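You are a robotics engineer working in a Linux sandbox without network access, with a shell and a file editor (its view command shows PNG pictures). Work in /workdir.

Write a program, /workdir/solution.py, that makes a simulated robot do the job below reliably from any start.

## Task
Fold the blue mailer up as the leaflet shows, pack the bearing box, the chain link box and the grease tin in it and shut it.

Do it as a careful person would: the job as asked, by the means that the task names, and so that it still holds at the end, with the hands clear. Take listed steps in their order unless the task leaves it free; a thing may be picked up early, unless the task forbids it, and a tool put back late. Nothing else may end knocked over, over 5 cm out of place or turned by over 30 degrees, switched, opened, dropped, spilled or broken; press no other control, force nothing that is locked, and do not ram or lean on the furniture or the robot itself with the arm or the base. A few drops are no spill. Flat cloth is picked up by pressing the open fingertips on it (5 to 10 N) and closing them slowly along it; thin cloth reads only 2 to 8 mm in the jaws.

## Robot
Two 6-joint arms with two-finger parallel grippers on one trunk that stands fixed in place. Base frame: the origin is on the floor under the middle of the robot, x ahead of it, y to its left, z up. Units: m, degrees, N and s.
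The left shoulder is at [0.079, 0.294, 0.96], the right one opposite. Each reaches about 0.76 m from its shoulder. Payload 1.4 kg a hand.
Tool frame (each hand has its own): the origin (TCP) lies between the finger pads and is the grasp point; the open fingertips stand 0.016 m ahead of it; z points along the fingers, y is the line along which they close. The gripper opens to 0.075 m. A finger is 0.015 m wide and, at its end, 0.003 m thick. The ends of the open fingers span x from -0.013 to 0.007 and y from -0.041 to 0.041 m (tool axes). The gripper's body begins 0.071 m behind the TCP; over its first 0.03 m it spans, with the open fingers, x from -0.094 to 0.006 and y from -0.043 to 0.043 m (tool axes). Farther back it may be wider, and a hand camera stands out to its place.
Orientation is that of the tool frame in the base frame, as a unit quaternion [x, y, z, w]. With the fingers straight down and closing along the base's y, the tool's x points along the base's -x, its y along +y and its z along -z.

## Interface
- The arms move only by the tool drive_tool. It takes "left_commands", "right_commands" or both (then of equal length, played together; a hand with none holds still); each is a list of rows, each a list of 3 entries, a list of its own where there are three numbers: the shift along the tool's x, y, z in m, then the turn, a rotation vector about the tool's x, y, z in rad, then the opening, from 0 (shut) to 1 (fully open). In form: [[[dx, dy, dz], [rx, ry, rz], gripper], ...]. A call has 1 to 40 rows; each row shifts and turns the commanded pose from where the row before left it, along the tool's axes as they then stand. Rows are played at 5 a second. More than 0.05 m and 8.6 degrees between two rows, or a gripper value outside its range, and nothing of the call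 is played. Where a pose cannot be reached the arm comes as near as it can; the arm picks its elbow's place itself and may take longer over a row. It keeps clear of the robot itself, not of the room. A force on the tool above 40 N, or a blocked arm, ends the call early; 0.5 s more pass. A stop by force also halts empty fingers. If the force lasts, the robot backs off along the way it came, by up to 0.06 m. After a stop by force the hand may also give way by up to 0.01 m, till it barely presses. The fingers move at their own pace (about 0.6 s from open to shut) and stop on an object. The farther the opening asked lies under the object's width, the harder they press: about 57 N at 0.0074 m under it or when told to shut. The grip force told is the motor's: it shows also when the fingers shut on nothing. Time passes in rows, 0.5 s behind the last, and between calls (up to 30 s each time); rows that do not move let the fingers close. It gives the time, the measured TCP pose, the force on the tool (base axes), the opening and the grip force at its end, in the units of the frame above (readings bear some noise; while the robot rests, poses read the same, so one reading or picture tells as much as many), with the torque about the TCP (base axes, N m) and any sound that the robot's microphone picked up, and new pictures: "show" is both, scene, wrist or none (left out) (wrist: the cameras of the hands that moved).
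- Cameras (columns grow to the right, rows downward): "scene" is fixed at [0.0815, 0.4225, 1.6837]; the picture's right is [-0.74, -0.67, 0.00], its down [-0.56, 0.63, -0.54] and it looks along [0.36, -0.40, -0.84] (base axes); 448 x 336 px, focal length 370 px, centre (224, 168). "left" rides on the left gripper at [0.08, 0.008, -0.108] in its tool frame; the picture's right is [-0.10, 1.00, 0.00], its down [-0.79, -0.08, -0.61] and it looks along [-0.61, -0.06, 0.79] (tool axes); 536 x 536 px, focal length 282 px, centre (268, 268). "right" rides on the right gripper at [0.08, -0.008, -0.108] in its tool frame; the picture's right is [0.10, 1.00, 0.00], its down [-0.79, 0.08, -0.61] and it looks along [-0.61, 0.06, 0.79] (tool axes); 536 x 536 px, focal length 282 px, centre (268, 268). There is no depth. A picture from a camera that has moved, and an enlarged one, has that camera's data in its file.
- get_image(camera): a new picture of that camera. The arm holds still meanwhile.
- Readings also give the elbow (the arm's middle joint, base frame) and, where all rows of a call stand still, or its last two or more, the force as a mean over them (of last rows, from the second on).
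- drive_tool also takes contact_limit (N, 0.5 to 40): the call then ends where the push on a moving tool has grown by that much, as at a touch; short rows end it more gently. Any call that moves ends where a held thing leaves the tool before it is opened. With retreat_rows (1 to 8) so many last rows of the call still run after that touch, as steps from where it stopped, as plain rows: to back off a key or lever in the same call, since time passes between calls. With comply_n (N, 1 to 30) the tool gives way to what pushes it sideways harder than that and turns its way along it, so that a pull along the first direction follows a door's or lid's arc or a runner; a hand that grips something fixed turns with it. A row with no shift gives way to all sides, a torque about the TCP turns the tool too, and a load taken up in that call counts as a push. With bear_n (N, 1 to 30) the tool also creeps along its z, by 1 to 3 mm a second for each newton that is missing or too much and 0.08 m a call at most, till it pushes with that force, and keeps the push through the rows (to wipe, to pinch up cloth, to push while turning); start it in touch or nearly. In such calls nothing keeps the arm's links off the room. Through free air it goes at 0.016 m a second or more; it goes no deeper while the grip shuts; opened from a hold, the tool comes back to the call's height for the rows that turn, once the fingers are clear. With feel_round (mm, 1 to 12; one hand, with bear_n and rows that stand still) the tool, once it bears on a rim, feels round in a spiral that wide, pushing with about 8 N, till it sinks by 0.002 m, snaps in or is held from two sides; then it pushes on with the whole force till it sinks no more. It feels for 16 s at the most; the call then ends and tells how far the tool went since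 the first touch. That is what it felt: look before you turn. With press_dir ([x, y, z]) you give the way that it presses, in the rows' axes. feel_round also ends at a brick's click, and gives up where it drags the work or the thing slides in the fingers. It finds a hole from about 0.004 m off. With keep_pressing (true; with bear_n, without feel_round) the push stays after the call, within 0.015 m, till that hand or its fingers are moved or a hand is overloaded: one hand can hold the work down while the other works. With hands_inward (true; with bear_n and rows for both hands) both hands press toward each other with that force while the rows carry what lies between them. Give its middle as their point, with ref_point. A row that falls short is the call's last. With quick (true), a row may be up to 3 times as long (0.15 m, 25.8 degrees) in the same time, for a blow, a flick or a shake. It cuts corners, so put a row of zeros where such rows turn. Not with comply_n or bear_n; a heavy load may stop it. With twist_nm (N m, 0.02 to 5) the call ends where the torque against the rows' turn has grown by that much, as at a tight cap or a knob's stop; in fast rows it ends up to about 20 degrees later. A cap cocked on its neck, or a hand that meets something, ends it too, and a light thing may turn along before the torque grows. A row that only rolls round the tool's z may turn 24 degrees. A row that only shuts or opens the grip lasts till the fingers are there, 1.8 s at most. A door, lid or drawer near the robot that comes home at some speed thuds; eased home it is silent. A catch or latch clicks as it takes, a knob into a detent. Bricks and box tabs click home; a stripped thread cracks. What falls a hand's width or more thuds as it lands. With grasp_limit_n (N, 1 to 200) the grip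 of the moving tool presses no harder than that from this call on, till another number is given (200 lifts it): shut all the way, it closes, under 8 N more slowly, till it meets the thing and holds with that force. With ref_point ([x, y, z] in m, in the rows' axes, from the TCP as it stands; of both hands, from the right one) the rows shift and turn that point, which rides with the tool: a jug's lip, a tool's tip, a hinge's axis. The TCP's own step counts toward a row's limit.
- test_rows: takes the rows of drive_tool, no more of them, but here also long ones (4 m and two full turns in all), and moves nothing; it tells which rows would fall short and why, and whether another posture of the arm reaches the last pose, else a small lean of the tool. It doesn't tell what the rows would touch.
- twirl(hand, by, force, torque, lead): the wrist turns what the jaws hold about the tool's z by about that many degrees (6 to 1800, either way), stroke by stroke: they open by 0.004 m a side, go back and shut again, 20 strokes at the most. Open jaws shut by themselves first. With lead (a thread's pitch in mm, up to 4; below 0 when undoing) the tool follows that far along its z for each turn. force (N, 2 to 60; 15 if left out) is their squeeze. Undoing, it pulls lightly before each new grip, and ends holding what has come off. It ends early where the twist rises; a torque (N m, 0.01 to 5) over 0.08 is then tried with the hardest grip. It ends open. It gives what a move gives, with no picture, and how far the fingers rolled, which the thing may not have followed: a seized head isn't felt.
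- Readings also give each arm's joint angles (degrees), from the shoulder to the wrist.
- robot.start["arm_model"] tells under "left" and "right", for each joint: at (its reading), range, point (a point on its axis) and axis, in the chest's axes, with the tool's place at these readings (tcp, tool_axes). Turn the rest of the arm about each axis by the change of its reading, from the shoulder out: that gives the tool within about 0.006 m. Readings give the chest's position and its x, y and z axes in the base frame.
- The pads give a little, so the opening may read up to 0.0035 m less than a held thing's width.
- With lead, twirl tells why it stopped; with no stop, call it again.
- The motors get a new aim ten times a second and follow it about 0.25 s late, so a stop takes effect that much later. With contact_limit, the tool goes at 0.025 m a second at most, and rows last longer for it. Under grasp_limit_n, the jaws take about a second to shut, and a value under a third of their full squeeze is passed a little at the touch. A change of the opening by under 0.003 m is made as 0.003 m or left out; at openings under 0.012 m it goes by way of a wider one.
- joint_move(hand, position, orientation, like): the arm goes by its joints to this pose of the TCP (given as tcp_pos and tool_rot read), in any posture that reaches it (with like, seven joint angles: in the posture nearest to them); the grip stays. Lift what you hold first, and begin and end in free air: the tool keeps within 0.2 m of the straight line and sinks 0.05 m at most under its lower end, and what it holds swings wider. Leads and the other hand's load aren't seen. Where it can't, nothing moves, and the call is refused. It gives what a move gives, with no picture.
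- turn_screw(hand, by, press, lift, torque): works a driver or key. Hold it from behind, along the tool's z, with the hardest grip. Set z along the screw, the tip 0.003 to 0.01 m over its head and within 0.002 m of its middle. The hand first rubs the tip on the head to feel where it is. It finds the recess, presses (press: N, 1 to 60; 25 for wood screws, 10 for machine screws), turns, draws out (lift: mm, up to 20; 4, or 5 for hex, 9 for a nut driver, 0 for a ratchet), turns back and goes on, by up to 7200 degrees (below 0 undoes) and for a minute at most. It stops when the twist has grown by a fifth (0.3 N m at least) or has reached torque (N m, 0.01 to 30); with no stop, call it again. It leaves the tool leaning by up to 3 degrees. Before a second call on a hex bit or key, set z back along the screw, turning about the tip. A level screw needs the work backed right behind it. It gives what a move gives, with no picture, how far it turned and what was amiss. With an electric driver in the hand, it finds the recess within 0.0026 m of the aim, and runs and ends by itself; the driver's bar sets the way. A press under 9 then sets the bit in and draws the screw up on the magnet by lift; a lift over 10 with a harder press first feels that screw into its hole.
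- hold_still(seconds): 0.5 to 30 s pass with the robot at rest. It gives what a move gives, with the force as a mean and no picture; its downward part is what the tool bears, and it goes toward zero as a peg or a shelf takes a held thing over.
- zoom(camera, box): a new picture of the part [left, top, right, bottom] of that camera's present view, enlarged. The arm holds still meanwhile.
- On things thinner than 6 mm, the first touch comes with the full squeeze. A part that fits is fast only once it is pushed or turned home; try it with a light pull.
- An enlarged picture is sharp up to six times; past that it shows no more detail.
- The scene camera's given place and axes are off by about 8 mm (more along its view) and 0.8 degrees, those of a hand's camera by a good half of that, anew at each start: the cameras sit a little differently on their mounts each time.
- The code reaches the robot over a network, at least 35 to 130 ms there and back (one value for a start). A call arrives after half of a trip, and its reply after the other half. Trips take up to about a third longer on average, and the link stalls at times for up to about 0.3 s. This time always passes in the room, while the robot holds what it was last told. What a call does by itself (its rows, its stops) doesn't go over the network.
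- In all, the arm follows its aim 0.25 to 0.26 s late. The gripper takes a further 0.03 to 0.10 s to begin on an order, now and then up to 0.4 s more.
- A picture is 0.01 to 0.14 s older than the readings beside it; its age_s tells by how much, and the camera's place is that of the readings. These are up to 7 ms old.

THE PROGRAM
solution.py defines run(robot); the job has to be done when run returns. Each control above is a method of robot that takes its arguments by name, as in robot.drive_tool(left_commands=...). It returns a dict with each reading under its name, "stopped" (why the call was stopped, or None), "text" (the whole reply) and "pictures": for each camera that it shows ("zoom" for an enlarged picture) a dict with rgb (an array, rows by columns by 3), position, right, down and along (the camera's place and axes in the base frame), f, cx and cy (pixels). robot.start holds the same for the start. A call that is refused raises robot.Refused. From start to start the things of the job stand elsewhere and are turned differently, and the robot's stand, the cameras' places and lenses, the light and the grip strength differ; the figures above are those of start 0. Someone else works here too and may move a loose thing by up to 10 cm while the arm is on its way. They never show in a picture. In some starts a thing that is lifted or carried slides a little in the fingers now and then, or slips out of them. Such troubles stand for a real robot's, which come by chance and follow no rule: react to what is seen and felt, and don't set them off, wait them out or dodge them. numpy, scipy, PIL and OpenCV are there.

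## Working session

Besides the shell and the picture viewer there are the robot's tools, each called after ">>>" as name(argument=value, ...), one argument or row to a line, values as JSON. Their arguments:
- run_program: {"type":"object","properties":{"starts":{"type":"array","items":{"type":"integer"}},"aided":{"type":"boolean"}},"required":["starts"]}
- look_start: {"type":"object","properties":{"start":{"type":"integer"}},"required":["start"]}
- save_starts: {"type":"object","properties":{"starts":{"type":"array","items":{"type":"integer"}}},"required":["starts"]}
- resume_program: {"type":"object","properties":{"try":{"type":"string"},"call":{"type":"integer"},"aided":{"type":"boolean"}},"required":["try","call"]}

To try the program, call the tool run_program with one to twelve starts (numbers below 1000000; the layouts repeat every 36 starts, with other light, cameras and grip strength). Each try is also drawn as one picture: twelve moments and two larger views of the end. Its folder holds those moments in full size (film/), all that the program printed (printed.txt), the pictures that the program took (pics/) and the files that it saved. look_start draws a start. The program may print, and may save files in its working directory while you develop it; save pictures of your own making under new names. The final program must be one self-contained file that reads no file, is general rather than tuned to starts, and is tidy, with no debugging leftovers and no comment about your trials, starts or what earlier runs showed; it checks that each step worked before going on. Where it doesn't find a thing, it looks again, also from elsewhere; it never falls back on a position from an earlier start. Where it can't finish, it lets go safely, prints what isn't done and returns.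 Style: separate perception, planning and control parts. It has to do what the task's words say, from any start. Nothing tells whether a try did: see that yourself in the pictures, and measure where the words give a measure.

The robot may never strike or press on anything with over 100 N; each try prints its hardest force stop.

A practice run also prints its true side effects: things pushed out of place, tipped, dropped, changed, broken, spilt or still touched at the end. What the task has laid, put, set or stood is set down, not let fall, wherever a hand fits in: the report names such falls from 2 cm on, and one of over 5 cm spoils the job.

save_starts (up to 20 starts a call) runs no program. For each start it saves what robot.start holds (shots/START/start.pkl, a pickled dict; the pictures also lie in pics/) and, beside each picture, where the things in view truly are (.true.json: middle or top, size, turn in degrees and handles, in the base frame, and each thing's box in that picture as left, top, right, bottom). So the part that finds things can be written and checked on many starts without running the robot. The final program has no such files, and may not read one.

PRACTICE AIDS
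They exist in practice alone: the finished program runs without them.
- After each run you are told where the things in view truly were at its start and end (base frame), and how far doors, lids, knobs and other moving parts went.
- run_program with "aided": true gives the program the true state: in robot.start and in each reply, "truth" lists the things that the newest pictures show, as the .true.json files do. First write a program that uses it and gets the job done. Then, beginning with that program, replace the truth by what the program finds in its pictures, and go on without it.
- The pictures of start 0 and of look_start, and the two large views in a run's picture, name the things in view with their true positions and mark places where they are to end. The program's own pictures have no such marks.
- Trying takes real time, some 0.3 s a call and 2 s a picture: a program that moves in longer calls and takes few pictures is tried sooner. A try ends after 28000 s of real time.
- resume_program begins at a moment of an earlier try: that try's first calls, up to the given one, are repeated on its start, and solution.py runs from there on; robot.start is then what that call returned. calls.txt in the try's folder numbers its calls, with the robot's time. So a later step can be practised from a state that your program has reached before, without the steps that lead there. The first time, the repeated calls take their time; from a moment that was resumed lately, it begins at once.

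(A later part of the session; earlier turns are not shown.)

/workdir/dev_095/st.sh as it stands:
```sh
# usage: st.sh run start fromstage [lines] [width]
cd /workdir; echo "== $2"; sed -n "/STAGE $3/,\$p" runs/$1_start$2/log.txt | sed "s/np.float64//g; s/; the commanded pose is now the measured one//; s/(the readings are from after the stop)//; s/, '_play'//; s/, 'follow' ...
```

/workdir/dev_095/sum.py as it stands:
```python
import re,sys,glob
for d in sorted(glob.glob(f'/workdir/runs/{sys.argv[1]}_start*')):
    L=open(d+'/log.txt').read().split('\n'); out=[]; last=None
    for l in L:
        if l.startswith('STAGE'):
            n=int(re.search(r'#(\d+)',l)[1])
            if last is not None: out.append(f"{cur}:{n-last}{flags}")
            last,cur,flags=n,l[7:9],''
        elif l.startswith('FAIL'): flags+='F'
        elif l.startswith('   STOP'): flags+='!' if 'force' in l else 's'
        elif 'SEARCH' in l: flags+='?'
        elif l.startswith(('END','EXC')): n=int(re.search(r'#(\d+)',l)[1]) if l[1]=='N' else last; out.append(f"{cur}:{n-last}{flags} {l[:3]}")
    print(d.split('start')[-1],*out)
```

```bash
cd /workdir; python3 dev/sum.py 095; cat dev/e_tpack.py dev/g_kpack.py; sh dev/st.sh 095 56 s11 60 200
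```

```text
38 00:41 01:78 02:66 03:8 04:10 05:13 06:26 07:27 08:28 09:58 10:28 11:50 12:29 13:30 14:21 15:19 END
42 00:41 01:94?? 02:56 03:26 04:8 05:16 06:26 07:25 08:15 09:34 10:37 11:69!F 12:22 13:15 14:19 15:19 END
49 00:40 01:89 02:50 03:10 04:10 05:15 06:29 07:29 08:27 09:58 10:21 11:50 12:23 13:15 14:21 15:15 END
51 00:41 01:79 02:53 03:25 04:8 05:16 06:29 07:29 08:29 09:70 10:21 11:50 12:45 13:16 14:22 15:19 END
56 00:40 01:68? 02:64 03:26 04:8 05:14 06:29 07:26 08:178F 09:82 10:20 11:42FFF END
64 00:41 01:80 02:52 03:8 04:8 05:16 06:26 07:29 08:40 09:35 10:28 11:50 12:26 13:15 14:25 15:17 END
67 00:40 01:70 02:66 03:26 04:9 05:14 06:26 07:29 08:28 09:37 10:39 11:50 12:49 13:27 14:19 15:20 END
71 00:40 01:65 02:57 03:27 04:8 05:14 06:28 07:29 08:15 09:36 10:19 11:61s 12:29 13:13 14:20 15:17 END


PACK_PLACES = [bench_place(*place) for place in ((0.37, 0.12, 0), (0.37, 0.15, 0), (0.345, 0.15, 0), (0.39, 0.13, 15),
                                                 (0.33, 0.17, -10), (0.35, 0.17, 20), (0.35, 0.185, 0))]
LOOKOUTS = [(0.41, -0.22), (0.36, -0.1), (0.4, -0.34), (0.5, -0.2), (0.3, -0.25), (0.3, 0.05)]


def overhead_posture(model, hand, target, space):
    """A posture from which the hand's camera looks steeply down at the target, or None."""
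    for slant, lean, swing, height in product((20, 30), (0, 15, 28), (0, -30, 30, -60, 60), (0.29, 0.25, 0.33)):
        R = leaning(hand, target, lean, swing)
        sight = turn(EZ, heading(target - SHOULDERS[hand]) + swing) @ turn(EY, -slant) @ -EZ
        q = find_posture(model, at(R, target - height * sight, model.mount.p))
        if q is not None and joint_margin(model, q) > 5:
            if space.clearance(arm_spheres(model, q, FULL_GAP)) > 0.02:
                return q
    return None


def pack_stroke(spare, pose, quarter, lean, cant, yaw, mailer):
    """Takes a spare by two of its sides, and sets it down in its slot in the mailer.

    quarter: how the hand is turned on the spare; yaw: how it is turned in the mailer."""
    grip = at(turn(EZ, quarter) @ turn(EX, -cant) @ turn(EY, -lean) @ DOWN, [0, 0, 0.0135], np.array([-0.002, 0, 0.008]))
    width = spare.width(quarter)
    taken, laid = pose @ grip, mailer.pose @ Pose(spare.slot, turn(EZ, yaw - quarter)) @ grip
    wide, loose = min(width + 0.022, FULL_GAP), width + 0.007
    stroke = Stroke(
        approach=[Step(taken.shifted(0.07 * EZ), gap=wide), Step(taken.shifted(0.028 * EZ))],
        grasp=[Step(taken, speed=0.025)] + [Step(taken, gap=width - 0.01)] * 14,
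        lift=[Step(taken.shifted(0.01 * EZ), speed=0.02), Step(taken.shifted(0.1 * EZ))],
        carry=[Step(laid.shifted(0.1 * EZ))],
        lower=[Step(laid.shifted(0.07 * EZ)), Step(laid.shifted(0.035 * EZ)), Step(laid.shifted(0.01 * EZ))],
        lay=[Step(laid, speed=0.012), Step(laid, force=-1.5 * EZ)],
        leave=[Step(laid, gap=loose)] * 6 + [Step(laid.shifted(0.03 * EZ)), Step(laid.shifted(0.09 * EZ))])
    stroke.grips, stroke.width, stroke.load = dict.fromkeys(stroke.parts, 10), width, grip.inverse() @ spare.cloud[::5]
    return stroke


def pack_designs(spare, pose):
    """The middle spare is set down first, so only there have the fingers room on both its sides."""
    quarters = (0, 180, 90, 270) if spare.faces else range(0, 360, 30)
    ways = [(quarter, 4, 83) for quarter in quarters] if spare.slot[1] else [(0, 0, 0), (180, 0, 0)]
    leans = {-1: (17, 22, 12), 0: (31, 27, 23), 1: (24, 20, 28)}[np.sign(spare.slot[1])]
    return [partial(pack_stroke, spare, pose, quarter, lean, cant, yaw) for lean in leans for quarter, cant, yaw in ways]

    # ---- packing ----

    def look_down(self, x, y):
        """Looks at a place on the bench from above, and notes the spares that show."""
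        hand = "left" if y > 0.07 else "right"
        self.park(other(hand))
        posture = overhead_posture(self.arms[hand].model, hand, np.array([x, y, SPARE_LEVEL]), self.space(hand))
        if posture is None:
            return {}
        self.go(hand, posture, FULL_GAP)
        view = self.body.look(hand)
        seen = {spare: pose for spare in SPARES if (pose := find_spare(view, spare))}
        self.spares |= seen
        self.tray = {spare: pose.p for spare, pose in seen.items()} | self.tray
        return seen

    def search(self, spare):
        """Whether the spare is found, where it last was or anywhere else."""
        last = [self.spares[spare].p[:2]] if spare in self.spares else []
        return any(spare in self.look_down(*place) for place in [*last, *LOOKOUTS, self.mailer.pose.p[:2]])

    def is_packed(self, spare):
        """Whether the spare lies in the mailer, clear of where the lid's flaps go."""
        corners = self.mailer.pose.inverse() @ self.spares[spare] @ spare.corners
        return bool(np.all(np.abs(corners[:, :2] - [0.003, 0]) < [0.054, 0.082]))

    def holds(self, stroke):
        return abs(self.body.gap("right") - stroke.width + 0.001) < 0.005

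    def plan_packing(self, spare):
        """A stroke that packs the spare; if the mailer must stand elsewhere for it, that is done instead."""
        designs, room = pack_designs(spare, self.spares[spare]), self.room(without=spare)
        places = [on_bench(place, room, 0.04) for place in PACK_PLACES]
        for place, brushing in product([self.mailer.pose, *places], ((), ("tuck",))):
            mailer = self.mailer.placed(place)
            space = Space(mailer.cloud(brushing), self.arms["left"].spheres(), room)
            stroke = choose_stroke(self.arms["right"].model, mailer, designs, lambda *_: space, 7)
            if stroke is not None and stroke.merit > 2.5:
                if place is self.mailer.pose:
                    return stroke
                self.place(place)
                self.let_go("right")
                return None
        raise JobFailed(f"there is no room to take the {spare.name}")

    def pick(self, spare, stroke):
        """Takes the spare up and returns the stroke as it was done; None if the spare has moved."""
        self.go("right", stroke.postures[0], stroke.steps()[0].gap, rest=3)
        self.body.move("right", stroke.parts["approach"], rest=4)
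        self.arms["right"].learn_lag()
        pose = find_spare(self.body.look("right"), spare)
        if pose is None or np.linalg.norm(pose.p - self.spares[spare].p) > 0.012:
            self.body.move("right", stroke.parts["lift"][1:])
            return None
        self.spares[spare] = Pose(pose.p, self.spares[spare].R)
        stroke = drawn_up(partial(pack_stroke, spare, self.spares[spare], *stroke.design.args[2:]), self.mailer)
        self.play("right", stroke, "grasp", "lift")
        return stroke

    def lay_in(self, stroke):
        """Carries what the right hand holds into the mailer; False if it is lost on the way."""
        arm = self.arms["right"]
        self.go("right", posture_for(arm.model, stroke.parts["carry"][0].pose), load=stroke.load)
        self.glance(HANDS, ("lid", "tuck"))
        if not self.holds(stroke):
            return False
        stroke = stroke.design(self.mailer)
        self.play("right", stroke, "lower")
        arm.learn_lag()
        self.play("right", stroke, "lay", "leave")
        return True

    def put_back(self, stroke):
        """Sets what the right hand holds down where it was taken from."""
        above, taken = stroke.parts["lift"][-1].pose, stroke.parts["grasp"][0].pose
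        self.body.withdraw("right", max(0, above.p[2] - self.arms["right"].pose().p[2]) * EZ, release=False)
        self.go("right", posture_for(self.arms["right"].model, above), load=stroke.load)
        self.body.move("right", [Step(taken.shifted(0.01 * EZ)), Step(taken, speed=0.012)]
                       + [Step(taken, gap=stroke.width + 0.01)] * 6 + [Step(above)])

    def pack(self, spare):
        for _ in range(7):
            if not self.search(spare):
                raise JobFailed(f"the {spare.name} is nowhere to be seen")
            if self.is_packed(spare):
                return
            self.park("left")
            stroke = self.plan_packing(spare)
            stroke = stroke and self.pick(spare, stroke)
            try:
                if stroke and self.holds(stroke) and self.lay_in(stroke):
                    self.spares[spare] = self.mailer.pose @ Pose(spare.slot)
                    return
            except JobFailed:
                if self.holds(stroke) and self.arms["right"].gap < stroke.width:
                    self.put_back(stroke)
                raise
        raise JobFailed(f"the {spare.name} could not be packed")

    def pack_all(self):
        self.busy, place = ("right", {}), on_bench(PACK_PLACES[0], self.bench, 0.04)
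        if not self.spares and not is_near(self.mailer.pose, place, 0.01, 3):
            self.place(place)
        self.let_go("right")
        for spare in SPARES:
            if spare not in self.spares:
                self.search(spare)
        for _ in range(3):
            for spare in SPARES:
                if spare not in self.spares or not self.is_packed(spare):
                    self.pack(spare)
            seen = self.look_down(*self.mailer.pose.p[:2])
            self.glance(["left"])
            for spare in set(SPARES) - set(seen):
                self.search(spare)
            if all(map(self.is_packed, SPARES)):
                self.spares = {}
                return
        raise JobFailed("the spares do not all lie in the mailer")

== 56
STAGE s11 pack the spares #555 t1581
slide [0.37 0.12] 0 clasp outer_right 0.01 42 -1 m22
      #557 M=[0.364, 0.127, 0.743] 2 t1
  see#559 [0.362 0.119] 1 s0.84/174 
  spare#562 ch [ 0.491 -0.287] d[-8. -8.] -1
  spare#562 be [ 0.504 -0.36 ] d[-9. -8.] -1
  spare#562 gr [ 0.477 -0.215] d[-8. -6.] -0
  spare#564 ch [ 0.49  -0.287] d[-9. -8.] -0
  spare#564 be [ 0.502 -0.359] d[-11.  -7.] 1
  spare#564 gr [ 0.477 -0.215] d[-8. -6.] -0
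plan R pack chain link box 180 31 0 0 m23 
  spare#567 ch [ 0.49  -0.287] d[-9. -8.] -0
      #569 chain link box=[0.494, -0.279, 0.848]
      #570 chain link box=[0.364, 0.123, 0.848]
  see#572 [0.363 0.12 ] 1 s0.89/349 
      #573 chain link box=[0.365, 0.125, 0.762]
      #574 chain link box=[0.367, 0.125, 0.751]
  spare#577 ch -
  spare#577 be [ 0.502 -0.358] d[-11.  -6.] 1
  spare#577 gr [ 0.477 -0.213] d[-8. -4.] -0
plan R NONE pack_stroke 
plan R pack bearing box 180 28 4 83 m2 
plan R NONE pack_stroke 
plan R pack bearing box 180 28 4 83 m2 
plan R NONE pack_stroke 
plan R NONE pack_stroke 
plan R NONE pack_stroke 
plan R NONE pack_stroke 
plan R NONE pack_stroke 
plan R NONE pack_stroke 
plan R NONE pack_stroke 
plan R NONE pack_stroke 
plan R NONE pack_stroke 
plan R NONE pack_stroke 
plan R NONE pack_stroke 
plan R NONE pack_stroke 
FAIL there is no room to take the bearing box [work, attempt, pack_all, pack, plan_packing]
free_hands #577
  see#583 [0.362 0.121] 1 s0.96/119 
  spare#585 ch -
  spare#585 be [ 0.502 -0.361] d[-11.  -9.] 0
  spare#585 gr [ 0.477 -0.215] d[-8. -6.] -0
plan R NONE pack_stroke 
plan R pack bearing box 180 28 4 83 m1 
plan R NONE pack_stroke 
plan R pack bearing box 180 28 4 83 m1 
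plan R NONE pack_stroke 
plan R NONE pack_stroke 
plan R NONE pack_stroke 
plan R NONE pack_stroke 
plan R NONE pack_stroke 
plan R NONE pack_stroke 
plan R NONE pack_stroke 
plan R NONE pack_stroke 
plan R NONE pack_stroke 
plan R NONE pack_stroke 
plan R NONE pack_stroke 
plan R NONE pack_stroke 
FAIL there is no room to take the bearing box [work, attempt, pack_all, pack, plan_packing]
free_hands #585
```

View /workdir/runs/095_start56/film.png

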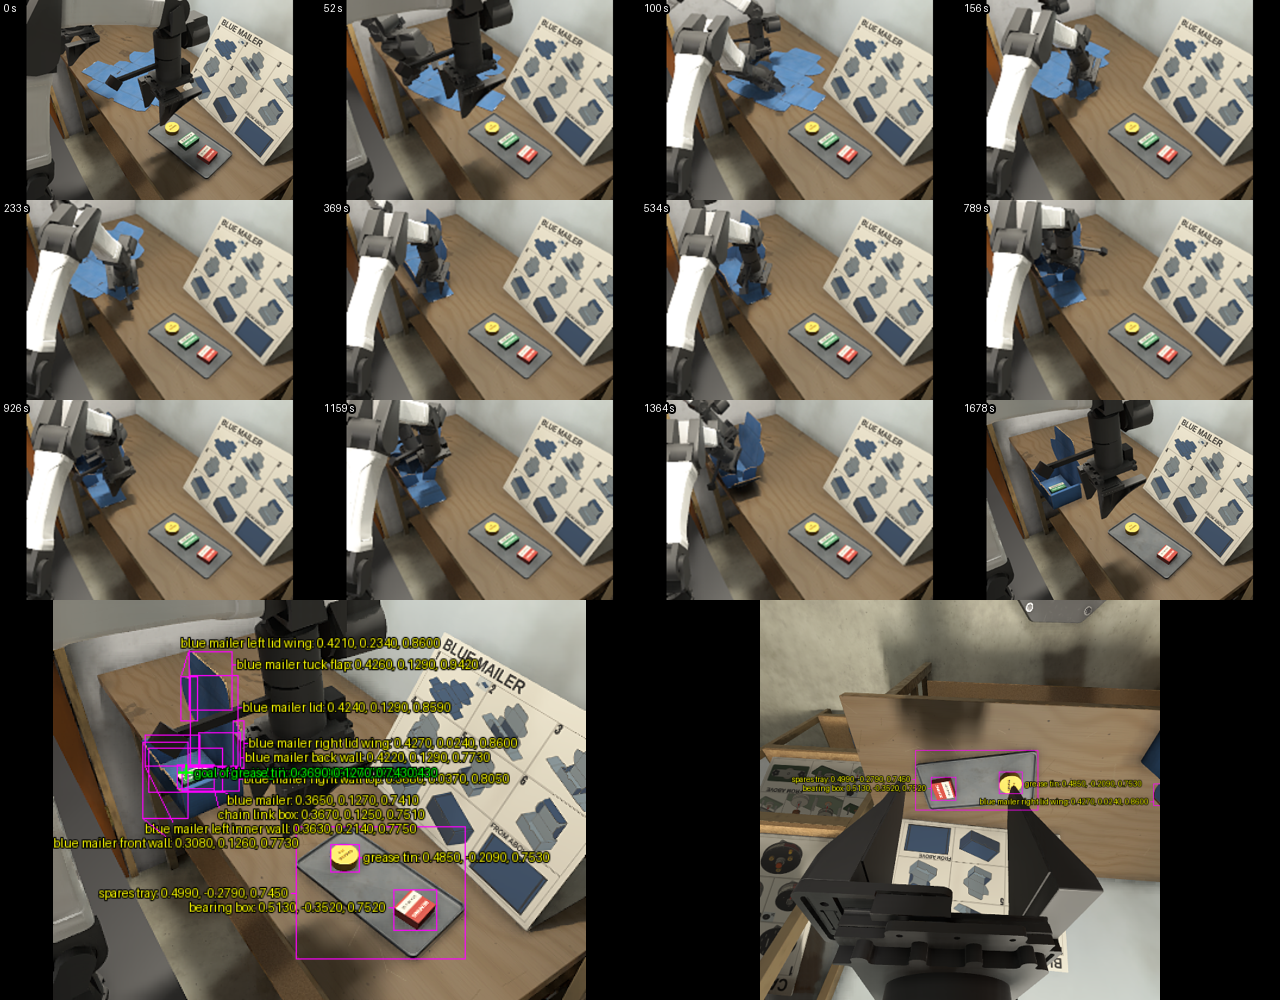

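```bash
cd /workdir; cat dev/e_plan.py dev/b_spares.py; cat tmp/r7.py
```

```text
# =============================================================================
# Planning: free space
# =============================================================================

class Step:
    """A true tool pose to pass, with the gap of the fingers (m), the force to exert (N)
    and the bends that the mailer should then have; foot: the x from which on the bench has to bear it."""

    def __init__(self, pose, gap=None, force=(0, 0, 0), speed=None, bends=None):
        self.pose, self.gap, self.force = pose, gap, np.array(force, float)
        self.speed, self.bends, self.fits, self.foot = speed, bends, True, np.inf


def _hand_spheres():
    """Spheres that fill the shut hand (x, y, z, radius), and how each moves with the gap."""
    spheres = []
    for height, thick, width in ((2, 3, 12), (8, 4, 18), (15, 5, 24), (24, 6.5, 32),
                                 (35, 10, 42), (49, 14, 56), (66, 21, 84)):
        for x in np.linspace(6 - thick / 2, 6 - width + thick / 2, int(np.ceil(width / max(thick, 7)))):
            spheres += [(x, side * thick / 2, 16 - height, thick / 2, side / 2) for side in (1, -1)]
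    spheres += [(x, y, -88, 19, 0) for x in (-77, -44, -11) for y in (-28, 0, 28)]
    spheres += [(-44, 0, -122, 34, 0), (-44, 0, -160, 34, 0),
                (88, 0, -116, 20, 0), (55, 0, -128, 10, 0), (20, 0, -138, 12, 0)]
    spheres = np.array(spheres, float)
    return spheres[:, :4] * MM, spheres[:, 4]


HAND_SPHERES, HAND_SLIDE = _hand_spheres()
FINGER_END = np.count_nonzero(HAND_SPHERES[:, 2] > -0.012)


def arm_spheres(model, q, gap):
    """Spheres round the hand and the arm, from the fingertips to the elbow."""
    return _spheres(model.tool(q), model.chain.forward(q)[1], gap)


def _spheres(tool, joints, gap):
    hand = tool @ (HAND_SPHERES[:, :3] + np.outer(HAND_SLIDE * gap, EY))
    _, shoulder, elbow, wrist, knuckle, _ = joints
    links = [np.r_[knuckle, 0.052], np.r_[(knuckle + wrist) / 2, 0.05], np.r_[(shoulder + elbow) / 2, 0.045]]
    links += [np.r_[wrist + (elbow - wrist) * k, 0.054] for k in (0, 0.25, 0.5, 0.75, 1)]
    return np.vstack([np.c_[hand, HAND_SPHERES[:, 3]], links])


def outside(*excess):
    return np.linalg.norm(np.maximum(excess, 0), axis=0)


def body_clearance(chain, q, gap):
    """How far this command keeps off those that the robot refuses: near its shelf, shoulder or upper arm."""
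    tool, joints, _ = chain.forward(q)
    spheres = _spheres(tool, joints, gap)[:len(HAND_SPHERES) + 2]
    centres, radii = spheres[:, :3], np.maximum(spheres[:, 3], 0.02 * (np.arange(len(spheres)) > FINGER_END))
    shelf = outside(centres[:, 0] - 0.16, centres[:, 2] - 0.85)
    shoulder = outside(np.linalg.norm(centres[:, :2] - joints[0, :2], axis=1), centres[:, 2] - 0.93) - 0.045
    upper = joints[2] - joints[1]
    nearest = joints[1] + np.outer(np.clip((centres - joints[1]) @ upper / (upper @ upper), 0, 1), upper)
    return (np.min([shelf, shoulder, np.linalg.norm(centres - nearest, axis=1) - 0.042], 0) - radii).min() - 0.008


class Room:
    """The bench, the walls, a door frame on the left, and on the right the tray, the leaflet behind it and the rack beside it.

    front: the x of the bench's front edge; tray: where the spares were first seen, which tells how far off the leaflet and the rack must be;
    spares: the poses of those that are in the way."""

    def __init__(self, front=0.0, tray=(), spares=None):
        self.front, self.clutter, self.leaflet, self.rack, self.things = front, 0.025, 0.49, -0.41, None
        if len(tray) == len(SPARES):
            self.clutter, self.leaflet = 0.004, max(0.49, max(x for x, _, _ in tray) + 0.055)
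            self.rack = min(self.rack, min(y for _, y, _ in tray) - 0.14)
        if spares:
            self.things = cKDTree(np.vstack([pose @ spare.cloud for spare, pose in spares.items()]))

    def clearance(self, spheres):
        x, y, z, radius = spheres.T
        tray = outside(y, z - BENCH - self.clutter)
        if self.things:
            tray = np.minimum(tray, self.things.query(spheres[:, :3])[0] - 0.004)
        leaflet = outside(y - 0.07, 0.85 * (self.leaflet - x) + 0.52 * (z - BENCH), z - 1.02)
        rack = outside(y - self.rack, 0.36 - x)
        door = outside(x - 0.28, 0.6 - y)
        return np.min([z - BENCH, 0.72 - x, 0.64 - y, y + 0.58, tray, leaflet, rack, door], 0) - radius


ROOM = Room()


def sphere_distances(ours, theirs):
    if len(theirs) == 0:
        return np.full(len(ours), np.inf)
    between = np.linalg.norm(ours[:, None, :3] - theirs[:, :3], axis=2)
    return (between - theirs[:, 3]).min(1) - ours[:, 3]


class Space:
    """What an arm has to keep clear of: the room, card, and the other arm's spheres."""

    ARM_MARGIN = 0.018

    def __init__(self, cloud, other=NO_SPHERES, room=ROOM):
        self.tree, self.other, self.room = cKDTree(cloud), other, room

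    def clearance(self, spheres, touching=False):
        """The least distance to anything; when touching, the fingers' ends may meet card and bench."""
        card = self.tree.query(spheres[:, :3], distance_upper_bound=0.1)[0] - CARD / 2 - spheres[:, 3]
        room = self.room.clearance(spheres)
        if touching:
            card[:FINGER_END] = np.inf
            room[:FINGER_END] = 3 * room[:FINGER_END] + 0.012
        return min(card.min(), room.min(), self.arm_clearance(spheres))

    def arm_clearance(self, spheres):
        return sphere_distances(spheres, self.other).min() - self.ARM_MARGIN


def find_posture(model, pose, near=None):
    """Joint angles for a true tool pose, or None."""
    bearing = np.radians(heading(pose.p - model.chain.points[0])) * np.sign(model.chain.axes[0, 2])
    seeds = [np.r_[bearing, np.radians([35, 90, 55, 90, roll])] for roll in (-60, 60)]
    for seed in seeds if near is None else [near]:
        q, miss = model.solve(pose, seed)
        if miss < 5e-4 and body_clearance(model.chain, q, 0.03) > 0:
            return q
    return None


def posture_for(model, pose):
    q = find_posture(model, pose)
    if q is None:
        raise JobFailed(f"the arm cannot reach {np.round(pose.p, 3)}")
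    return q


def joint_margin(model, q):
    """Degrees to the nearest joint limit."""
    return np.degrees(min((q - model.chain.limits[:, 0]).min(), (model.chain.limits[:, 1] - q).min()))


def find_route(model, start, goal, gap, space, load=np.zeros((0, 3)), margin=0.015):
    """Postures that lead from start to goal through free space; load: points of a held thing, in the tool's frame."""
    def room_at(q):
        held = np.c_[model.tool(q) @ load, np.full(len(load), 0.006)]
        return min(space.clearance(np.vstack([held, arm_spheres(model, q, gap)])), body_clearance(model.chain, q, gap) + 0.005)

    leeway = [(q, min(margin, room_at(q) - 0.002)) for q in (start, goal)]

    def free(a, b):
        for k in np.linspace(0, 1, int(np.degrees(np.abs(b - a).max()) / 2) + 2)[1:]:
            q = a + (b - a) * k
            needed = min(least + 0.06 * np.abs(q - end).max() for end, least in leeway)
            if room_at(q) < min(margin, needed):
                return False
        return True

    def ways_out(q):
        pose, out = model.tool(q), [q]
        for shift in (-0.05 * pose.R[:, 2], 0.06 * EZ, -0.1 * pose.R[:, 2], 0.12 * EZ):
            backed = find_posture(model, pose.shifted(shift), q)
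            if backed is not None and free(q, backed):
                out.append(backed)
        return out

    if free(start, goal):
        return [goal]
    exits, entries = ways_out(start), ways_out(goal)
    pairs = [(a, b) for a in exits for b in entries]
    for a, b in sorted(pairs, key=lambda ab: np.abs(ab[0] - start).sum() + np.abs(ab[1] - goal).sum()):
        if free(a, b):
            return [a, b, goal]
    chance = np.random.default_rng(0)
    low, high = model.chain.limits.T
    for attempt in range(300):
        a, b = pairs[chance.integers(len(pairs))]
        via = a + (b - a) * chance.uniform(0, 1, 6) + chance.normal(0, 0.1 + attempt / 500, 6)
        via = np.clip(via - [0, chance.uniform(0, 0.6), 0, 0, 0, 0], low + 0.1, high - 0.1)
        if room_at(via) > margin and free(a, via) and free(via, b):
            return [a, via, b, goal]
    raise JobFailed("there is no free way for the arm")


class Stroke:
    """Steps for one hand, in named parts, checked for reach and room; it may touch the handled panels."""

    def __init__(self, handled=(), **parts):
        self.handled, self.parts, self.grips, self.clasps, self.design = handled, parts, {}, False, None
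        self.postures, self.spheres, self.merit = [], [], -np.inf

    def steps(self):
        return [step for part in self.parts.values() for step in part]

    def rate(self, model, space_at, to_beat=-np.inf):
        """The merit is the least of all margins, in mm of room or degrees of joint range."""
        q, gap, bends, merit = None, 0.0, {}, np.inf
        for step in self.steps():
            gap, bends = gap if step.gap is None else step.gap, step.bends or bends
            space = space_at(bends, self.handled)
            q = find_posture(model, step.pose, q) if step.fits and step.foot > space.room.front else None
            if q is None:
                return
            spheres = arm_spheres(model, q, gap)
            room = space.clearance(spheres, touching=True)
            self.postures.append(q)
            self.spheres.append(spheres)
            command = q + model.chain.lead(q, step.force)
            if step.force.any():
                self.spheres.append(arm_spheres(model, command, gap))
                room = min(room, space.arm_clearance(self.spheres[-1]))
            merit = min(merit, room / MM + 6, body_clearance(model.chain, command, gap) / MM,
                        joint_margin(model, q), (np.degrees(q[2]) - 22) / 1.5)
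            if merit <= to_beat:
                return
        self.merit = merit

    def push(self):
        """The strongest level force."""
        return max((step.force for step in self.steps()), key=lambda force: np.linalg.norm(force[:2]))

    def swept(self):
        """Spheres round all the room that the arm takes on its way."""
        spheres = np.vstack(self.spheres)
        return spheres[np.unique(np.round(spheres / 0.004), axis=0, return_index=True)[1]]


def spaces(mailer, room, others=NO_SPHERES):
    """Gives the Space for any bends of this mailer."""
    space = cache(lambda bends, handled: Space(mailer.bent(dict(bends)).cloud(handled), others, room))
    return lambda bends, handled: space(tuple(bends.items()), handled)


def spaces_beside(mailer, room, work):
    """Gives the Space that another hand's stroke, and the card that it moves, leave free."""
    shapes = [mailer.bent(dict(bends)) for bends in {tuple((step.bends or {}).items()) for step in work.steps()}]
    space = cache(lambda handled: Space(np.vstack([shape.cloud(handled) for shape in [mailer, *shapes]]), work.swept(), room))
    return lambda bends, handled: space(handled)


def drawn_up(design, mailer):
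    """A design makes a stroke for a mailer; the stroke keeps its design."""
    stroke = design(mailer)
    stroke.design = design
    return stroke


def choose_stroke(model, mailer, designs, space_at, enough=12.0):
    """Of these ways to do a thing, the first with enough margin, or else the one with the most; None if none works."""
    best = None
    for design in designs:
        stroke = drawn_up(design, mailer)
        stroke.rate(model, space_at, best.merit if best else 0.0)
        if stroke.merit > (best.merit if best else 0.0):
            best = stroke
            if best.merit >= enough:
                break
    return best


def choose_from_groups(model, mailer, groups, space_at, margin=4.0):
    """The best stroke of the first group that has one with this margin, or else of all; None if none works.

    A group is a list of designs, or a function that makes one."""
    strokes = []
    for group in groups:
        stroke = choose_stroke(model, mailer, group(model, mailer, space_at) if callable(group) else group, space_at)
        if stroke and stroke.merit > margin:
            return stroke
        strokes += [stroke] if stroke else []
    return max(strokes, key=lambda stroke: stroke.merit, default=None)


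class Spare:
    """A thing to pack. Its frame has the origin under its middle; a box has a white label on part of its top."""

    def __init__(self, name, colour, size, slot, label=None):
        self.name, self.colour, self.size, self.slot = name, colour, np.array(size) * MM, np.r_[slot, 0] * MM
        self.faces = label is not None
        half = self.size / 2
        outline = ([(x * half[0], y * half[1]) for x, y in ((1, 1), (-1, 1), (-1, -1), (1, -1))] if self.faces else
                   [(turn(EZ, angle) @ EX * half[0])[:2] for angle in range(0, 360, 15)])
        self.corners = np.array([(x, y, z) for x, y in outline for z in (0, self.size[2])])
        self.label = np.array([(x, min(y, (label or 0) * MM), self.size[2]) for x, y in outline])
        grid = np.mgrid[-1:1:9j, -1:1:9j].reshape(2, -1).T
        self.cloud = np.array([np.r_[p * (half[:2] - CARD / 2), z] for p in grid for z in (0.006, self.size[2] - CARD / 2)
                               if self.faces or p @ p < 1.1])

    def width(self, quarter):
        """Its width between fingers that are turned by this angle from closing along its y."""
        return self.size[int(quarter % 180 == 0)]


SPARE_LEVEL = BENCH + CARD
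SPARES = [Spare("chain link box", "green", (60, 36, 17), (0, 0), -1),
          Spare("bearing box", "red", (46, 44, 17), (2, 48), -1),
          Spare("grease tin", "yellow", (46, 46, 18), (2, -47))]


from dry import *
make_dry()
k=int(sys.argv[1]); which=sys.argv[2:]
def pairs(job,hand,groups,holds,xs,ys,yaws,name,bend={}):
    lib.log=lambda *a:None; m0=job.mailer.bent(bend)
    for a in job.arms.values(): a.hold=None
    for x in xs:
        row=[]
        for y in ys:
            for yaw in yaws:
                p=job.plan_pair(m0.placed(bench_place(x,y,yaw)),hand,groups,holds)
                row.append('  -  ' if not p else '%2.0f/%-2.0f'%(p[0].merit,p[1].merit))
            row.append('|')
        print(name,x,*row,flush=True)
ys,yaws,xs=(.205,.22,.235),(-10,-3,4),(.39,.405)
if 'r1' in which: pairs(upto(k,9),'right',[side_rolls(-1)],partial(corner_clasps,1),xs,ys,yaws,'rollR',{'back':87,'front':80})
if 'r2' in which: pairs(upto(k,10),'left',[side_rolls(1)],partial(side_clasps,-1,force=14),xs,ys,yaws,'rollL')
if 'dr' in which: pairs(upto(k,9),'left',ear_draws('back',1),press_holds('right',floor_spots(-1)),xs,ys,yaws,'draw')
if 'll' in which: pairs(upto(k,7),'left',side_lifts(1,2.5),press_holds('right',floor_spots(-1)),xs,ys,yaws,'liftL')
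if 'lr' in which: pairs(upto(k,8),'right',side_lifts(-1,2.5),press_holds('left',floor_spots(1)),xs,ys,yaws,'liftR')
def ear(wall,side,stage,xs,ys,yaws):
    job=upto(k,stage); e,hand=sided('ear_'+wall,side),HANDS[side<0]; down=-np.sign(job.mailer.crease(e)[1][2])
    groups=[partial(steered_designs,partial(push_stroke,e,down*lower,0.044,166,0.03,early)) for lower,early in ((0.012,0.004),(0.012,0.007),(0.012,0.01),(0.0,0.01))]
    pairs(job,hand,groups,press_holds(other(hand),[(x,-190*side) for x in (0,16,32)]),xs,ys,yaws,e)
if 'e1' in which: ear('back',1,3,(.368,.385,.40),(.235,.25),(4,12))
if 'e2' in which: ear('front',1,4,(.368,.385,.40),(.235,.25),(4,12))
if 'e3' in which: ear('front',-1,5,(.368,.385,.40),(.235,.25),(4,12))
if 'w' in which:
    for side in (-1,1):
        w=sided('wing',side); groups=[partial(steered_designs,partial(push_stroke,w,side*along,0.041,168,0.028,early)) for early in (0.004,0.008) for along in (0.005,0.015)]
        pairs(upto(k,12 if side<0 else 13),HANDS[side<0],groups,partial(front_clasps,-side,force=12),(.398,.412),(.11,),(0,),w)
if 't' in which:
    pairs(upto(k,14),'right',[tuck_bend_designs()],steady_holds,(.385,.40,.412),(.105,.12),(-21,),'tuckb')
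    pairs(upto(k,15),'right',[lid_designs(tuck_in_stroke)],steady_holds,(.385,.40,.412),(.105,.12),(-21,),'tuckin')
if 'b' in which:
    job=upto(k,1); H=press_holds('right',[(0,-190),(16,-190)])
    pairs(job,'left',[ear_lifts('back')],H,(.375,.39,.405),(.235,.25),(14,),'earlift')
    for i,b in ((2,{'ear_back_left':52}),(1,{'ear_back_left':52,'back':22}),(0,{'ear_back_left':52,'back':39})):
        pairs(job,'left',[carry_plans('back',159)[i][1]],H,(.375,.39,.405),(.235,.25),(14,),'carry%d'%i,b)
```

```bash
cd /workdir; cat tmp/dry.py; cat dev/x_dev.py; ls runs/095_start56 | grep -v see | head -30
```

```text
from h import *
def _call(body,control,**k):
    body.robot.n+=1
    if control=='drive_tool': body.robot.t+=.2*len(k.get('left_commands') or k['right_commands'])+.6
    for a in body.arms.values():
        a.q=a.aim.copy()
        c=lib.body_clearance(a.chain,a.command,a.gap)
        if c<-.002: lib.log('BODY',a.hand,round(c,3))
    return dict(stopped=None,text='')
def make_dry():
    Body._call=_call; Body.settle=lambda *a,**k:None; Arm.learn_lag=lambda *a:None; Arm.pose=Arm.goal
    def observe(job,*a,**k):
        job.rivals=[]; A=job.mailer.angles; r=job.chance.uniform
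        b={n:r(76,80) for n in ('front','back') if A['ear_'+n+'_left']>58 and 83<A[n]!=87 and not job.locked and A['outer_right']<20}
        b|={n:r(40,47) for n in ('outer_left','outer_right') if A[n]==44}|{n:r(4,7) for n in ('inner_left','inner_right') if 3.5<A[n]<3.9}
        job.mailer=job.mailer.bent(b)
    Worker.observe=observe; Worker.glance=lambda *a,**k:None; Body.look=lambda b,h:h; lib.save=lambda *a:None
    for n in ('drag','slide'):
        @around(Worker,n)
        def _(plain,job,strokes,goal): plain(job,strokes,goal); r=job.chance.uniform(-1,1,3); job.mailer=job.mailer.placed(Pose(job.mailer.pose.p+[.004*r[0],.004*r[1],0],turn(EZ,1.5*r[2])@job.mailer.pose.R))
    Job.holds=lambda job,s:True; Job.TRIES=1
    lib.find_spare=lambda v,s:lib.JOB[0].true[s]
    @around(Job,'roll_side')
    def _(plain,job,side): plain(job,side); job.body.clicks=2
    @around(Job,'lay_in')
    def _(plain,job,stroke):
        r=plain(job,stroke); s=stroke.design.args[0]; job.true[s]=job.mailer.pose@Pose(s.slot,turn(EZ,stroke.design.args[-1])); return r
REAL=np.r_[np.radians([.15,.2,.4,2.2,1.4,1.8,.15,.15,.1]),.005,.003,.003,np.zeros(18)]
def fresh(k,seed=0,jitter=0,scale=.8):
    st,T=start_of(k); job=Job(Fake(st)); rng=np.random.default_rng(1000*k+seed)
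    for a in job.arms.values(): a.model.errors=ArmModel.PRIOR+REAL*np.clip(rng.normal(size=30),-2,2); a.aim=a.q=a.command=PARKED[a.hand].copy()
    m=T['blue mailer']; d=rng.uniform(-1,1,2)*jitter
    job.mailer=Mailer(bench_place(m['centre'][0]+d[0],m['centre'][1]+d[1],m['yaw']+90))
    job.true={s:Pose([*T[s.name]['centre'][:2],SPARE_LEVEL],turn(EZ,T[s.name]['yaw'])) for s in SPARES if s.name in T}
    from edges import EDGE; job.bench=Room(EDGE[k]); job.left_to_do.pop(0); return job
def why(job,hand,design,others=np.zeros((0,4)),thr=14,room=ROOM):
    model=job.arms[hand].model; s=design(job.mailer); q=None; gap=0; bends={}; out=[]
    for part,steps in s.parts.items():
      for k,st in enumerate(steps):
        if not st.fits: out.append(f'{part}{k}:unfit')
        q2=find_posture(model,st.pose,q)
        if q2 is None:
            qq,miss=model.solve(st.pose,q if q is not None else np.r_[0,.6,1.5,1,1.5,0]); out.append(f'{part}{k}:IK{np.degrees(qq).round().astype(int).tolist()}'); q=qq; continue
        q=q2; gap=gap if st.gap is None else st.gap; bends=st.bends or bends
        S=arm_spheres(model,q,gap); B=job.mailer.bent(bends); n=len(HAND_SPHERES)
        best=min(((cKDTree(B.panels[nm]@p.cloud).query(S[FINGER_END:,:3])[0]-.0015-S[FINGER_END:,3]).min(),nm,int((cKDTree(B.panels[nm]@p.cloud).query(S[FINGER_END:,:3])[0]-S[FINGER_END:,3]).argmin())+FINGER_END) for nm,p in PANELS.items() if nm not in s.handled)
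        nm=lambda i:str((HAND_SPHERES[i,:3]*1e3).round().astype(int).tolist()).replace(' ','') if i<n else f'link{i-n}'
        rc=room.clearance(S); rc[:FINGER_END]=3*rc[:FINGER_END]+.012
        lim=np.degrees(np.minimum(q-model.chain.limits[:,0],model.chain.limits[:,1]-q)); lim[2]=(np.degrees(q[2])-22)/1.5
        oc=sphere_distances(S,others)-Space.ARM_MARGIN
        c=[(best[0]*1e3+6,best[1]+nm(best[2])),(rc.min()*1e3+6,'room'+nm(rc.argmin())),(lim.min(),f'j{lim.argmin()}'),(body_clearance(model.chain,q+model.chain.lead(q,st.force),gap)*1e3,'body'),(oc.min()*1e3+6,'arm'+nm(oc.argmin()))]
        out+=[f'{part}{k}:{w}={v:.0f}' for v,w in c if v<thr]
    seen=set(); out=[o for o in out if not (o.split(':')[1] in seen or seen.add(o.split(':')[1]))]
    print(show_args(design),'|',' '.join(out))
def upto(k,stage,seed=0,quiet=True):
    import os
    f=f'/workdir/tmp/st/{k}_{seed}_{stage}.pkl'
    if os.path.exists(f):
        job=pickle.load(open(f,'rb')); job.body.robot=Counted(Fake({})); job.left_to_do=job.steps()[stage:]; lib.JOB[:]=[job]
        for d in ('spares','tray','true'): setattr(job,d,{[s for s in SPARES if s.name==x.name][0]:v for x,v in getattr(job,d).items()})
        return job
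    job=fresh(k,seed); lib.log=(lambda *a:None) if quiet else print; lib.STOP_AT[0]=stage
    try: job.work()
    except SystemExit: pass
    lib.log=print; lib.STOP_AT[0]=99
    r,l=job.body.robot,job.left_to_do; job.body.robot=job.left_to_do=None; os.makedirs('/workdir/tmp/st',exist_ok=True); pickle.dump(job,open(f,'wb')); job.body.robot,job.left_to_do=r,l
    return job


# ---- development only ----
import pickle, time, os, sys, types, traceback
np.set_printoptions(precision=4, suppress=True, linewidth=200)
def log(*a):
    open('log.txt','a').write(' '.join(str(x) for x in a)+'\n')
class Counted:
    def __init__(s,robot,n=0): s._r=robot; s.n=n; s.start=robot.start; s.Refused=robot.Refused; s.T={}; s.t=0; s._up(robot.start); s.A=true_angles(s); s.M=None; s.S={}
    def _up(s,r):
        s.t=r.get('time_s',s.t)
        if r.get('truth'): s.T=s.T|{t['name'].replace('blue mailer ',''):t for t in r['truth']}
    def __getattr__(s,k):
        if k.startswith('_'): raise AttributeError(k)
        f=getattr(s._r,k)
        def g(**kw):
            try: r=f(**kw)
            except s.Refused as e: log('   REFUSED',k,str(e)[:200]); raise
            finally: s.n+=1
            s._up(r)
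            A=true_angles(s); ch=[f"{short(n)}={v:.0f}" for n,v in sorted(A.items()) if abs(v-s.A.get(n,v))>2.5]
            s.A|={n:v for n,v in A.items() if abs(v-s.A.get(n,999))>2.5}
            m=s.T.get('blue mailer')
            if m and (s.M is None or np.abs((np.r_[m['centre'],m['yaw']/400,m['tilt']/400]-s.M)).max()>.0035):
                s.M=np.r_[m['centre'],m['yaw']/400,m['tilt']/400]; ch.append(f"M={m['centre']} {m['yaw']+90:.0f} t{m['tilt']:.0f}")
            for n,t in s.T.items():
                if 'centre' in t and 'now' not in t and n!='blue mailer' and np.abs(np.subtract(t['centre'],s.S.setdefault(n,t['centre']))).max()>.008:
                    s.S[n]=t['centre']; ch.append(f"{n}={t['centre']}")
            for h in HANDS:
                if np.linalg.norm(r.get(h+'_force',0))>30: ch.append(f"F{h[0]}={np.round(r[h+'_force']).astype(int)}")
            if ch: log(f'      #{s.n}',*ch)
            if r.get('heard'): log('   SOUND',s.n,r.get('heard'))
            if r.get('stopped'): log('   STOP',s.n,r['stopped'][:160]); open('stop%d.txt'%s.n,'w').write(r['text']+'\n'+str({k:(v if 'commands' not in k else len(v)) for k,v in kw.items()}))
            return r
        return g
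TN={'front wall':'front','back wall':'back','lid':'lid','tuck flap':'tuck'}
for _s in ('left','right'):
    for _a,_b in (('front ear','ear_front'),('back ear','ear_back'),('outer wall','outer'),('wall top','top'),('inner wall','inner'),('lid wing','wing')): TN[_s+' '+_a]=_b+'_'+_s
def short(n): return n.replace('_left','L').replace('_right','R').replace('ear_front','ef').replace('ear_back','eb')
def true_angles(robot): return {TN.get(k,k):t['now'] for k,t in robot.T.items() if 'now' in t}
def show_args(d):
    f=lambda a:('z%s'%np.round(a[:,2],1) if a.ndim==2 else str(np.round(a,3))) if isinstance(a,np.ndarray) else str(round(a,3) if isinstance(a,float) else '%s..%s'%(a[0],np.round(a[-1])) if isinstance(a,tuple) and isinstance(a[0],tuple) else '' if isinstance(a,(list,Pose,dict)) else getattr(a,'name',a))
    return d.func.__name__[:-7]+' '+' '.join(map(f,d.args)).replace('  ',' ').replace('. ',' ')
def err(body,h):
    a=body.arms[h]; return f"err {np.round((a.pose().p-a.goal().p)*1e3).astype(int)} F {np.round(body.reply[h+'_force']).astype(int)}"
def _reg():
    m=types.ModuleType('<run_path>'); m.__dict__.update(globals()); sys.modules['<run_path>']=m
def dump(name,views,M,T,guess=None,spread=None):
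    pickle.dump(([(dict(rgb=v.rgb,f=v.f,cx=v.centre[0],cy=v.centre[1]),v.pose.p,v.pose.R,v.blockers,v.slack) for v in views],M.pose.p,M.pose.R,M.angles,T,guess and (guess.pose.p,guess.pose.R,guess.angles),spread),open(name+'.pkl','wb'))
def save(name,job):
    _reg(); body=job.body; keep=body.robot,body.reply,job.left_to_do; n=body.robot.n
    body.robot=body.reply=None; job.left_to_do=len(job.left_to_do)
    try: pickle.dump((job,n),open(name+'.pkl','wb'))
    finally: body.robot,body.reply,job.left_to_do=keep
def load(path,robot):
    _reg(); job,n=pickle.load(open('/workdir/runs/'+path+'.pkl','rb')); job.body.robot=Counted(robot,n); job.body.reply=robot.start
    job.left_to_do=job.steps()[-job.left_to_do:]
    if job.mailer: job.mailer=job.mailer.bent({})
    job.__dict__.setdefault('resting',None)
    job.spares={[s for s in SPARES if s.name==k.name][0]:v for k,v in job.spares.items()}
    job.tray={[s for s in SPARES if s.name==k.name][0]:v for k,v in job.tray.items()}
    JOB[:]=[job]
    return job
JOB=[]
def around(owner,name):
    def deco(f):
        plain=owner[name] if isinstance(owner,dict) else getattr(owner,name)
        def g(*a,**k): return f(plain,*a,**k)
        g.__name__=g.__qualname__=name
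        if isinstance(owner,dict): owner[name]=g
        else: setattr(owner,name,g)
    return deco
@around(Worker,'__init__')
def _(plain,job,robot): plain(job,Counted(robot)); JOB[:]=[job]
@around(globals(),'choose_stroke')
def _(plain,model,mailer,designs,*a):
    t=time.process_time(); s=plain(model,mailer,designs,*a); h='L' if model.chain.points[0][1]>0 else 'R'
    if not QUIET or not s: log('plan',h,(show_args(s.design)+' m%.0f'%s.merit) if s else 'NONE '+(designs[0].func.__name__ if len(designs) else ''),'%.0fs'%(time.process_time()-t) if time.process_time()-t>4 else '')
    return s
@around(globals(),'track_mailer')
def _(plain,views,guess,spread,*a):
    seen=plain(views,guess,spread,*a); r=JOB[0].body.robot; M=seen.mailer; T=true_angles(r); un=seen.unsure(spread)
    off=[n for n in spread if abs(T.get(n,M.angles[n])-M.angles[n])>2.5]
    log(f"  see#{r.n}",np.round(M.pose.p[:2],3),'%.0f'%heading(M.pose.R[:,0]),'s%.2f/%d'%(seen.share(),len(seen.shown)),*[f"{short(n)}={M.angles[n]:.0f}"+(f"({T[n]:.0f})" if n in off else '') for n in spread if spread[n]>3 or n in off],[short(n) for n in un] or '')
    if un or off or not T: dump(f'see{r.n:03d}',views,M,r.T,guess,spread)
    return seen
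@around(globals(),'search_mailer')
def _(plain,views,guess):
    m=plain(views,guess); log('  SEARCH',np.round(m.pose.p[:2],3),'%.0f'%heading(m.pose.R[:,0])); return m
@around(globals(),'find_spare')
def _(plain,view,s):
    f=plain(view,s); job=JOB[0]; r=job.body.robot; t=r.T.get(s.name)
    log(f'  spare#{r.n}',s.name[:2]+(' -' if f is None else f" {np.round(f.p[:2],3)}"+(f" d{np.round((f.p[:2]-t['centre'][:2])*1e3)} {wrap(heading(f.R[:,0])-t['yaw'],180)*s.faces:.0f}" if t else '')))
    dump(f'spa{r.n:03d}',[view],job.mailer,r.T); return f
@around(Calibration,'is_sound')
def _(plain,c):
    log('  misfits',np.round(c.misfits,1).tolist(),'tips',list(c.tips),np.round(c.blank.p[:2],3),'%.0f'%heading(c.blank.R[:,0])); return plain(c)
@around(Job,'attempt')
def _(plain,job,step):
    k=len(job.steps())-len(job.left_to_do); save('s%02d'%k,job)
    log('STAGE s%02d'%k,job.left_to_do[0][0],'#%d'%job.body.robot.n,'t%.0f'%job.body.robot.t)
    if k>=STOP_AT[0]: raise SystemExit
    return plain(job,step)
STOP_AT=[99]
@around(JobFailed,'__init__')
def _(plain,e,*a):
    plain(e,*a); log('FAIL',str(a[0])[:200],[f.name for f in traceback.extract_stack()[-9:-2] if f.name not in ('g','_')])
for _n in ('drag','slide'):
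    @around(Worker,_n)
    def _(plain,job,strokes,goal,_n=_n): log(_n,np.round(goal.p[:2],3),'%.0f'%heading(goal.R[:,0]),*[show_args(s.design)+' m%.0f'%s.merit for s in strokes.values()]); return plain(job,strokes,goal)
@around(Worker,'plan_move')
def _(plain,*a):
    QUIET.append(1)
    try: return plain(*a)
    finally: QUIET.pop()
QUIET=[]
@around(Worker,'free_hands')
def _(plain,job): log('free_hands #%d'%job.body.robot.n); return plain(job)
def guarded(f):
    def run(robot):
        try: f(robot); log('END #%d'%JOB[0].body.robot.n,'t%.0f'%JOB[0].body.robot.t)
        except SystemExit: pass
        except Exception as e: log("EXC",repr(e)[:600],[(f.name,f.lineno) for f in traceback.extract_tb(e.__traceback__) if f.name not in ('g','_')][2:])
    return run
run=guarded(run)
def resume(path,stop=99,before=None):
    STOP_AT[0]=stop
    def go(robot):
        job=load(path,robot)
        if before: before(job)
        job.work()
        for hand in HANDS: job.park(hand)
    return guarded(go)
def auto(paths,stop=99,before=None):
    def go(robot):
        _reg(); q=np.r_[joint_reading(robot.start,'left'),joint_reading(robot.start,'right')]
        def miss(p):
            j,n=pickle.load(open('/workdir/runs/'+p+'.pkl','rb')); return np.abs(np.r_[j.arms['left'].q,j.arms['right'].q]-q).max()
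        p=min(paths,key=miss); log('RESUME',p,round(miss(p),4))
        resume(p,stop(p) if callable(stop) else stop,before)(robot)
    return go
def chunked(n):
    plain=Body.move
    def move(self,hand,steps,**k):
        if not any(s.bends for s in steps): return plain(self,hand,steps,**k)
        for i in range(0,len(steps),n):
            plain(self,hand,steps[i:i+n],**k); b=steps[i:i+n][-1].bends or {}
            log('     >',*[f"{short(a)}={v:.0f}" for a,v in b.items()],err(self,hand),'| T',*[f"{short(a)}={true_angles(self.robot).get(a,-99):.1f}" for a in b])
    Body.move=move
LOGGED=[]
calls.txt
film
film.png
log.txt
pics
printed.txt
s00.pkl
s01.pkl
s02.pkl
s03.pkl
s04.pkl
s05.pkl
s06.pkl
s07.pkl
s08.pkl
s09.pkl
s10.pkl
s11.pkl
solution.py
spa562.pkl
spa564.pkl
spa567.pkl
spa577.pkl
spa585.pkl
spa593.pkl
```

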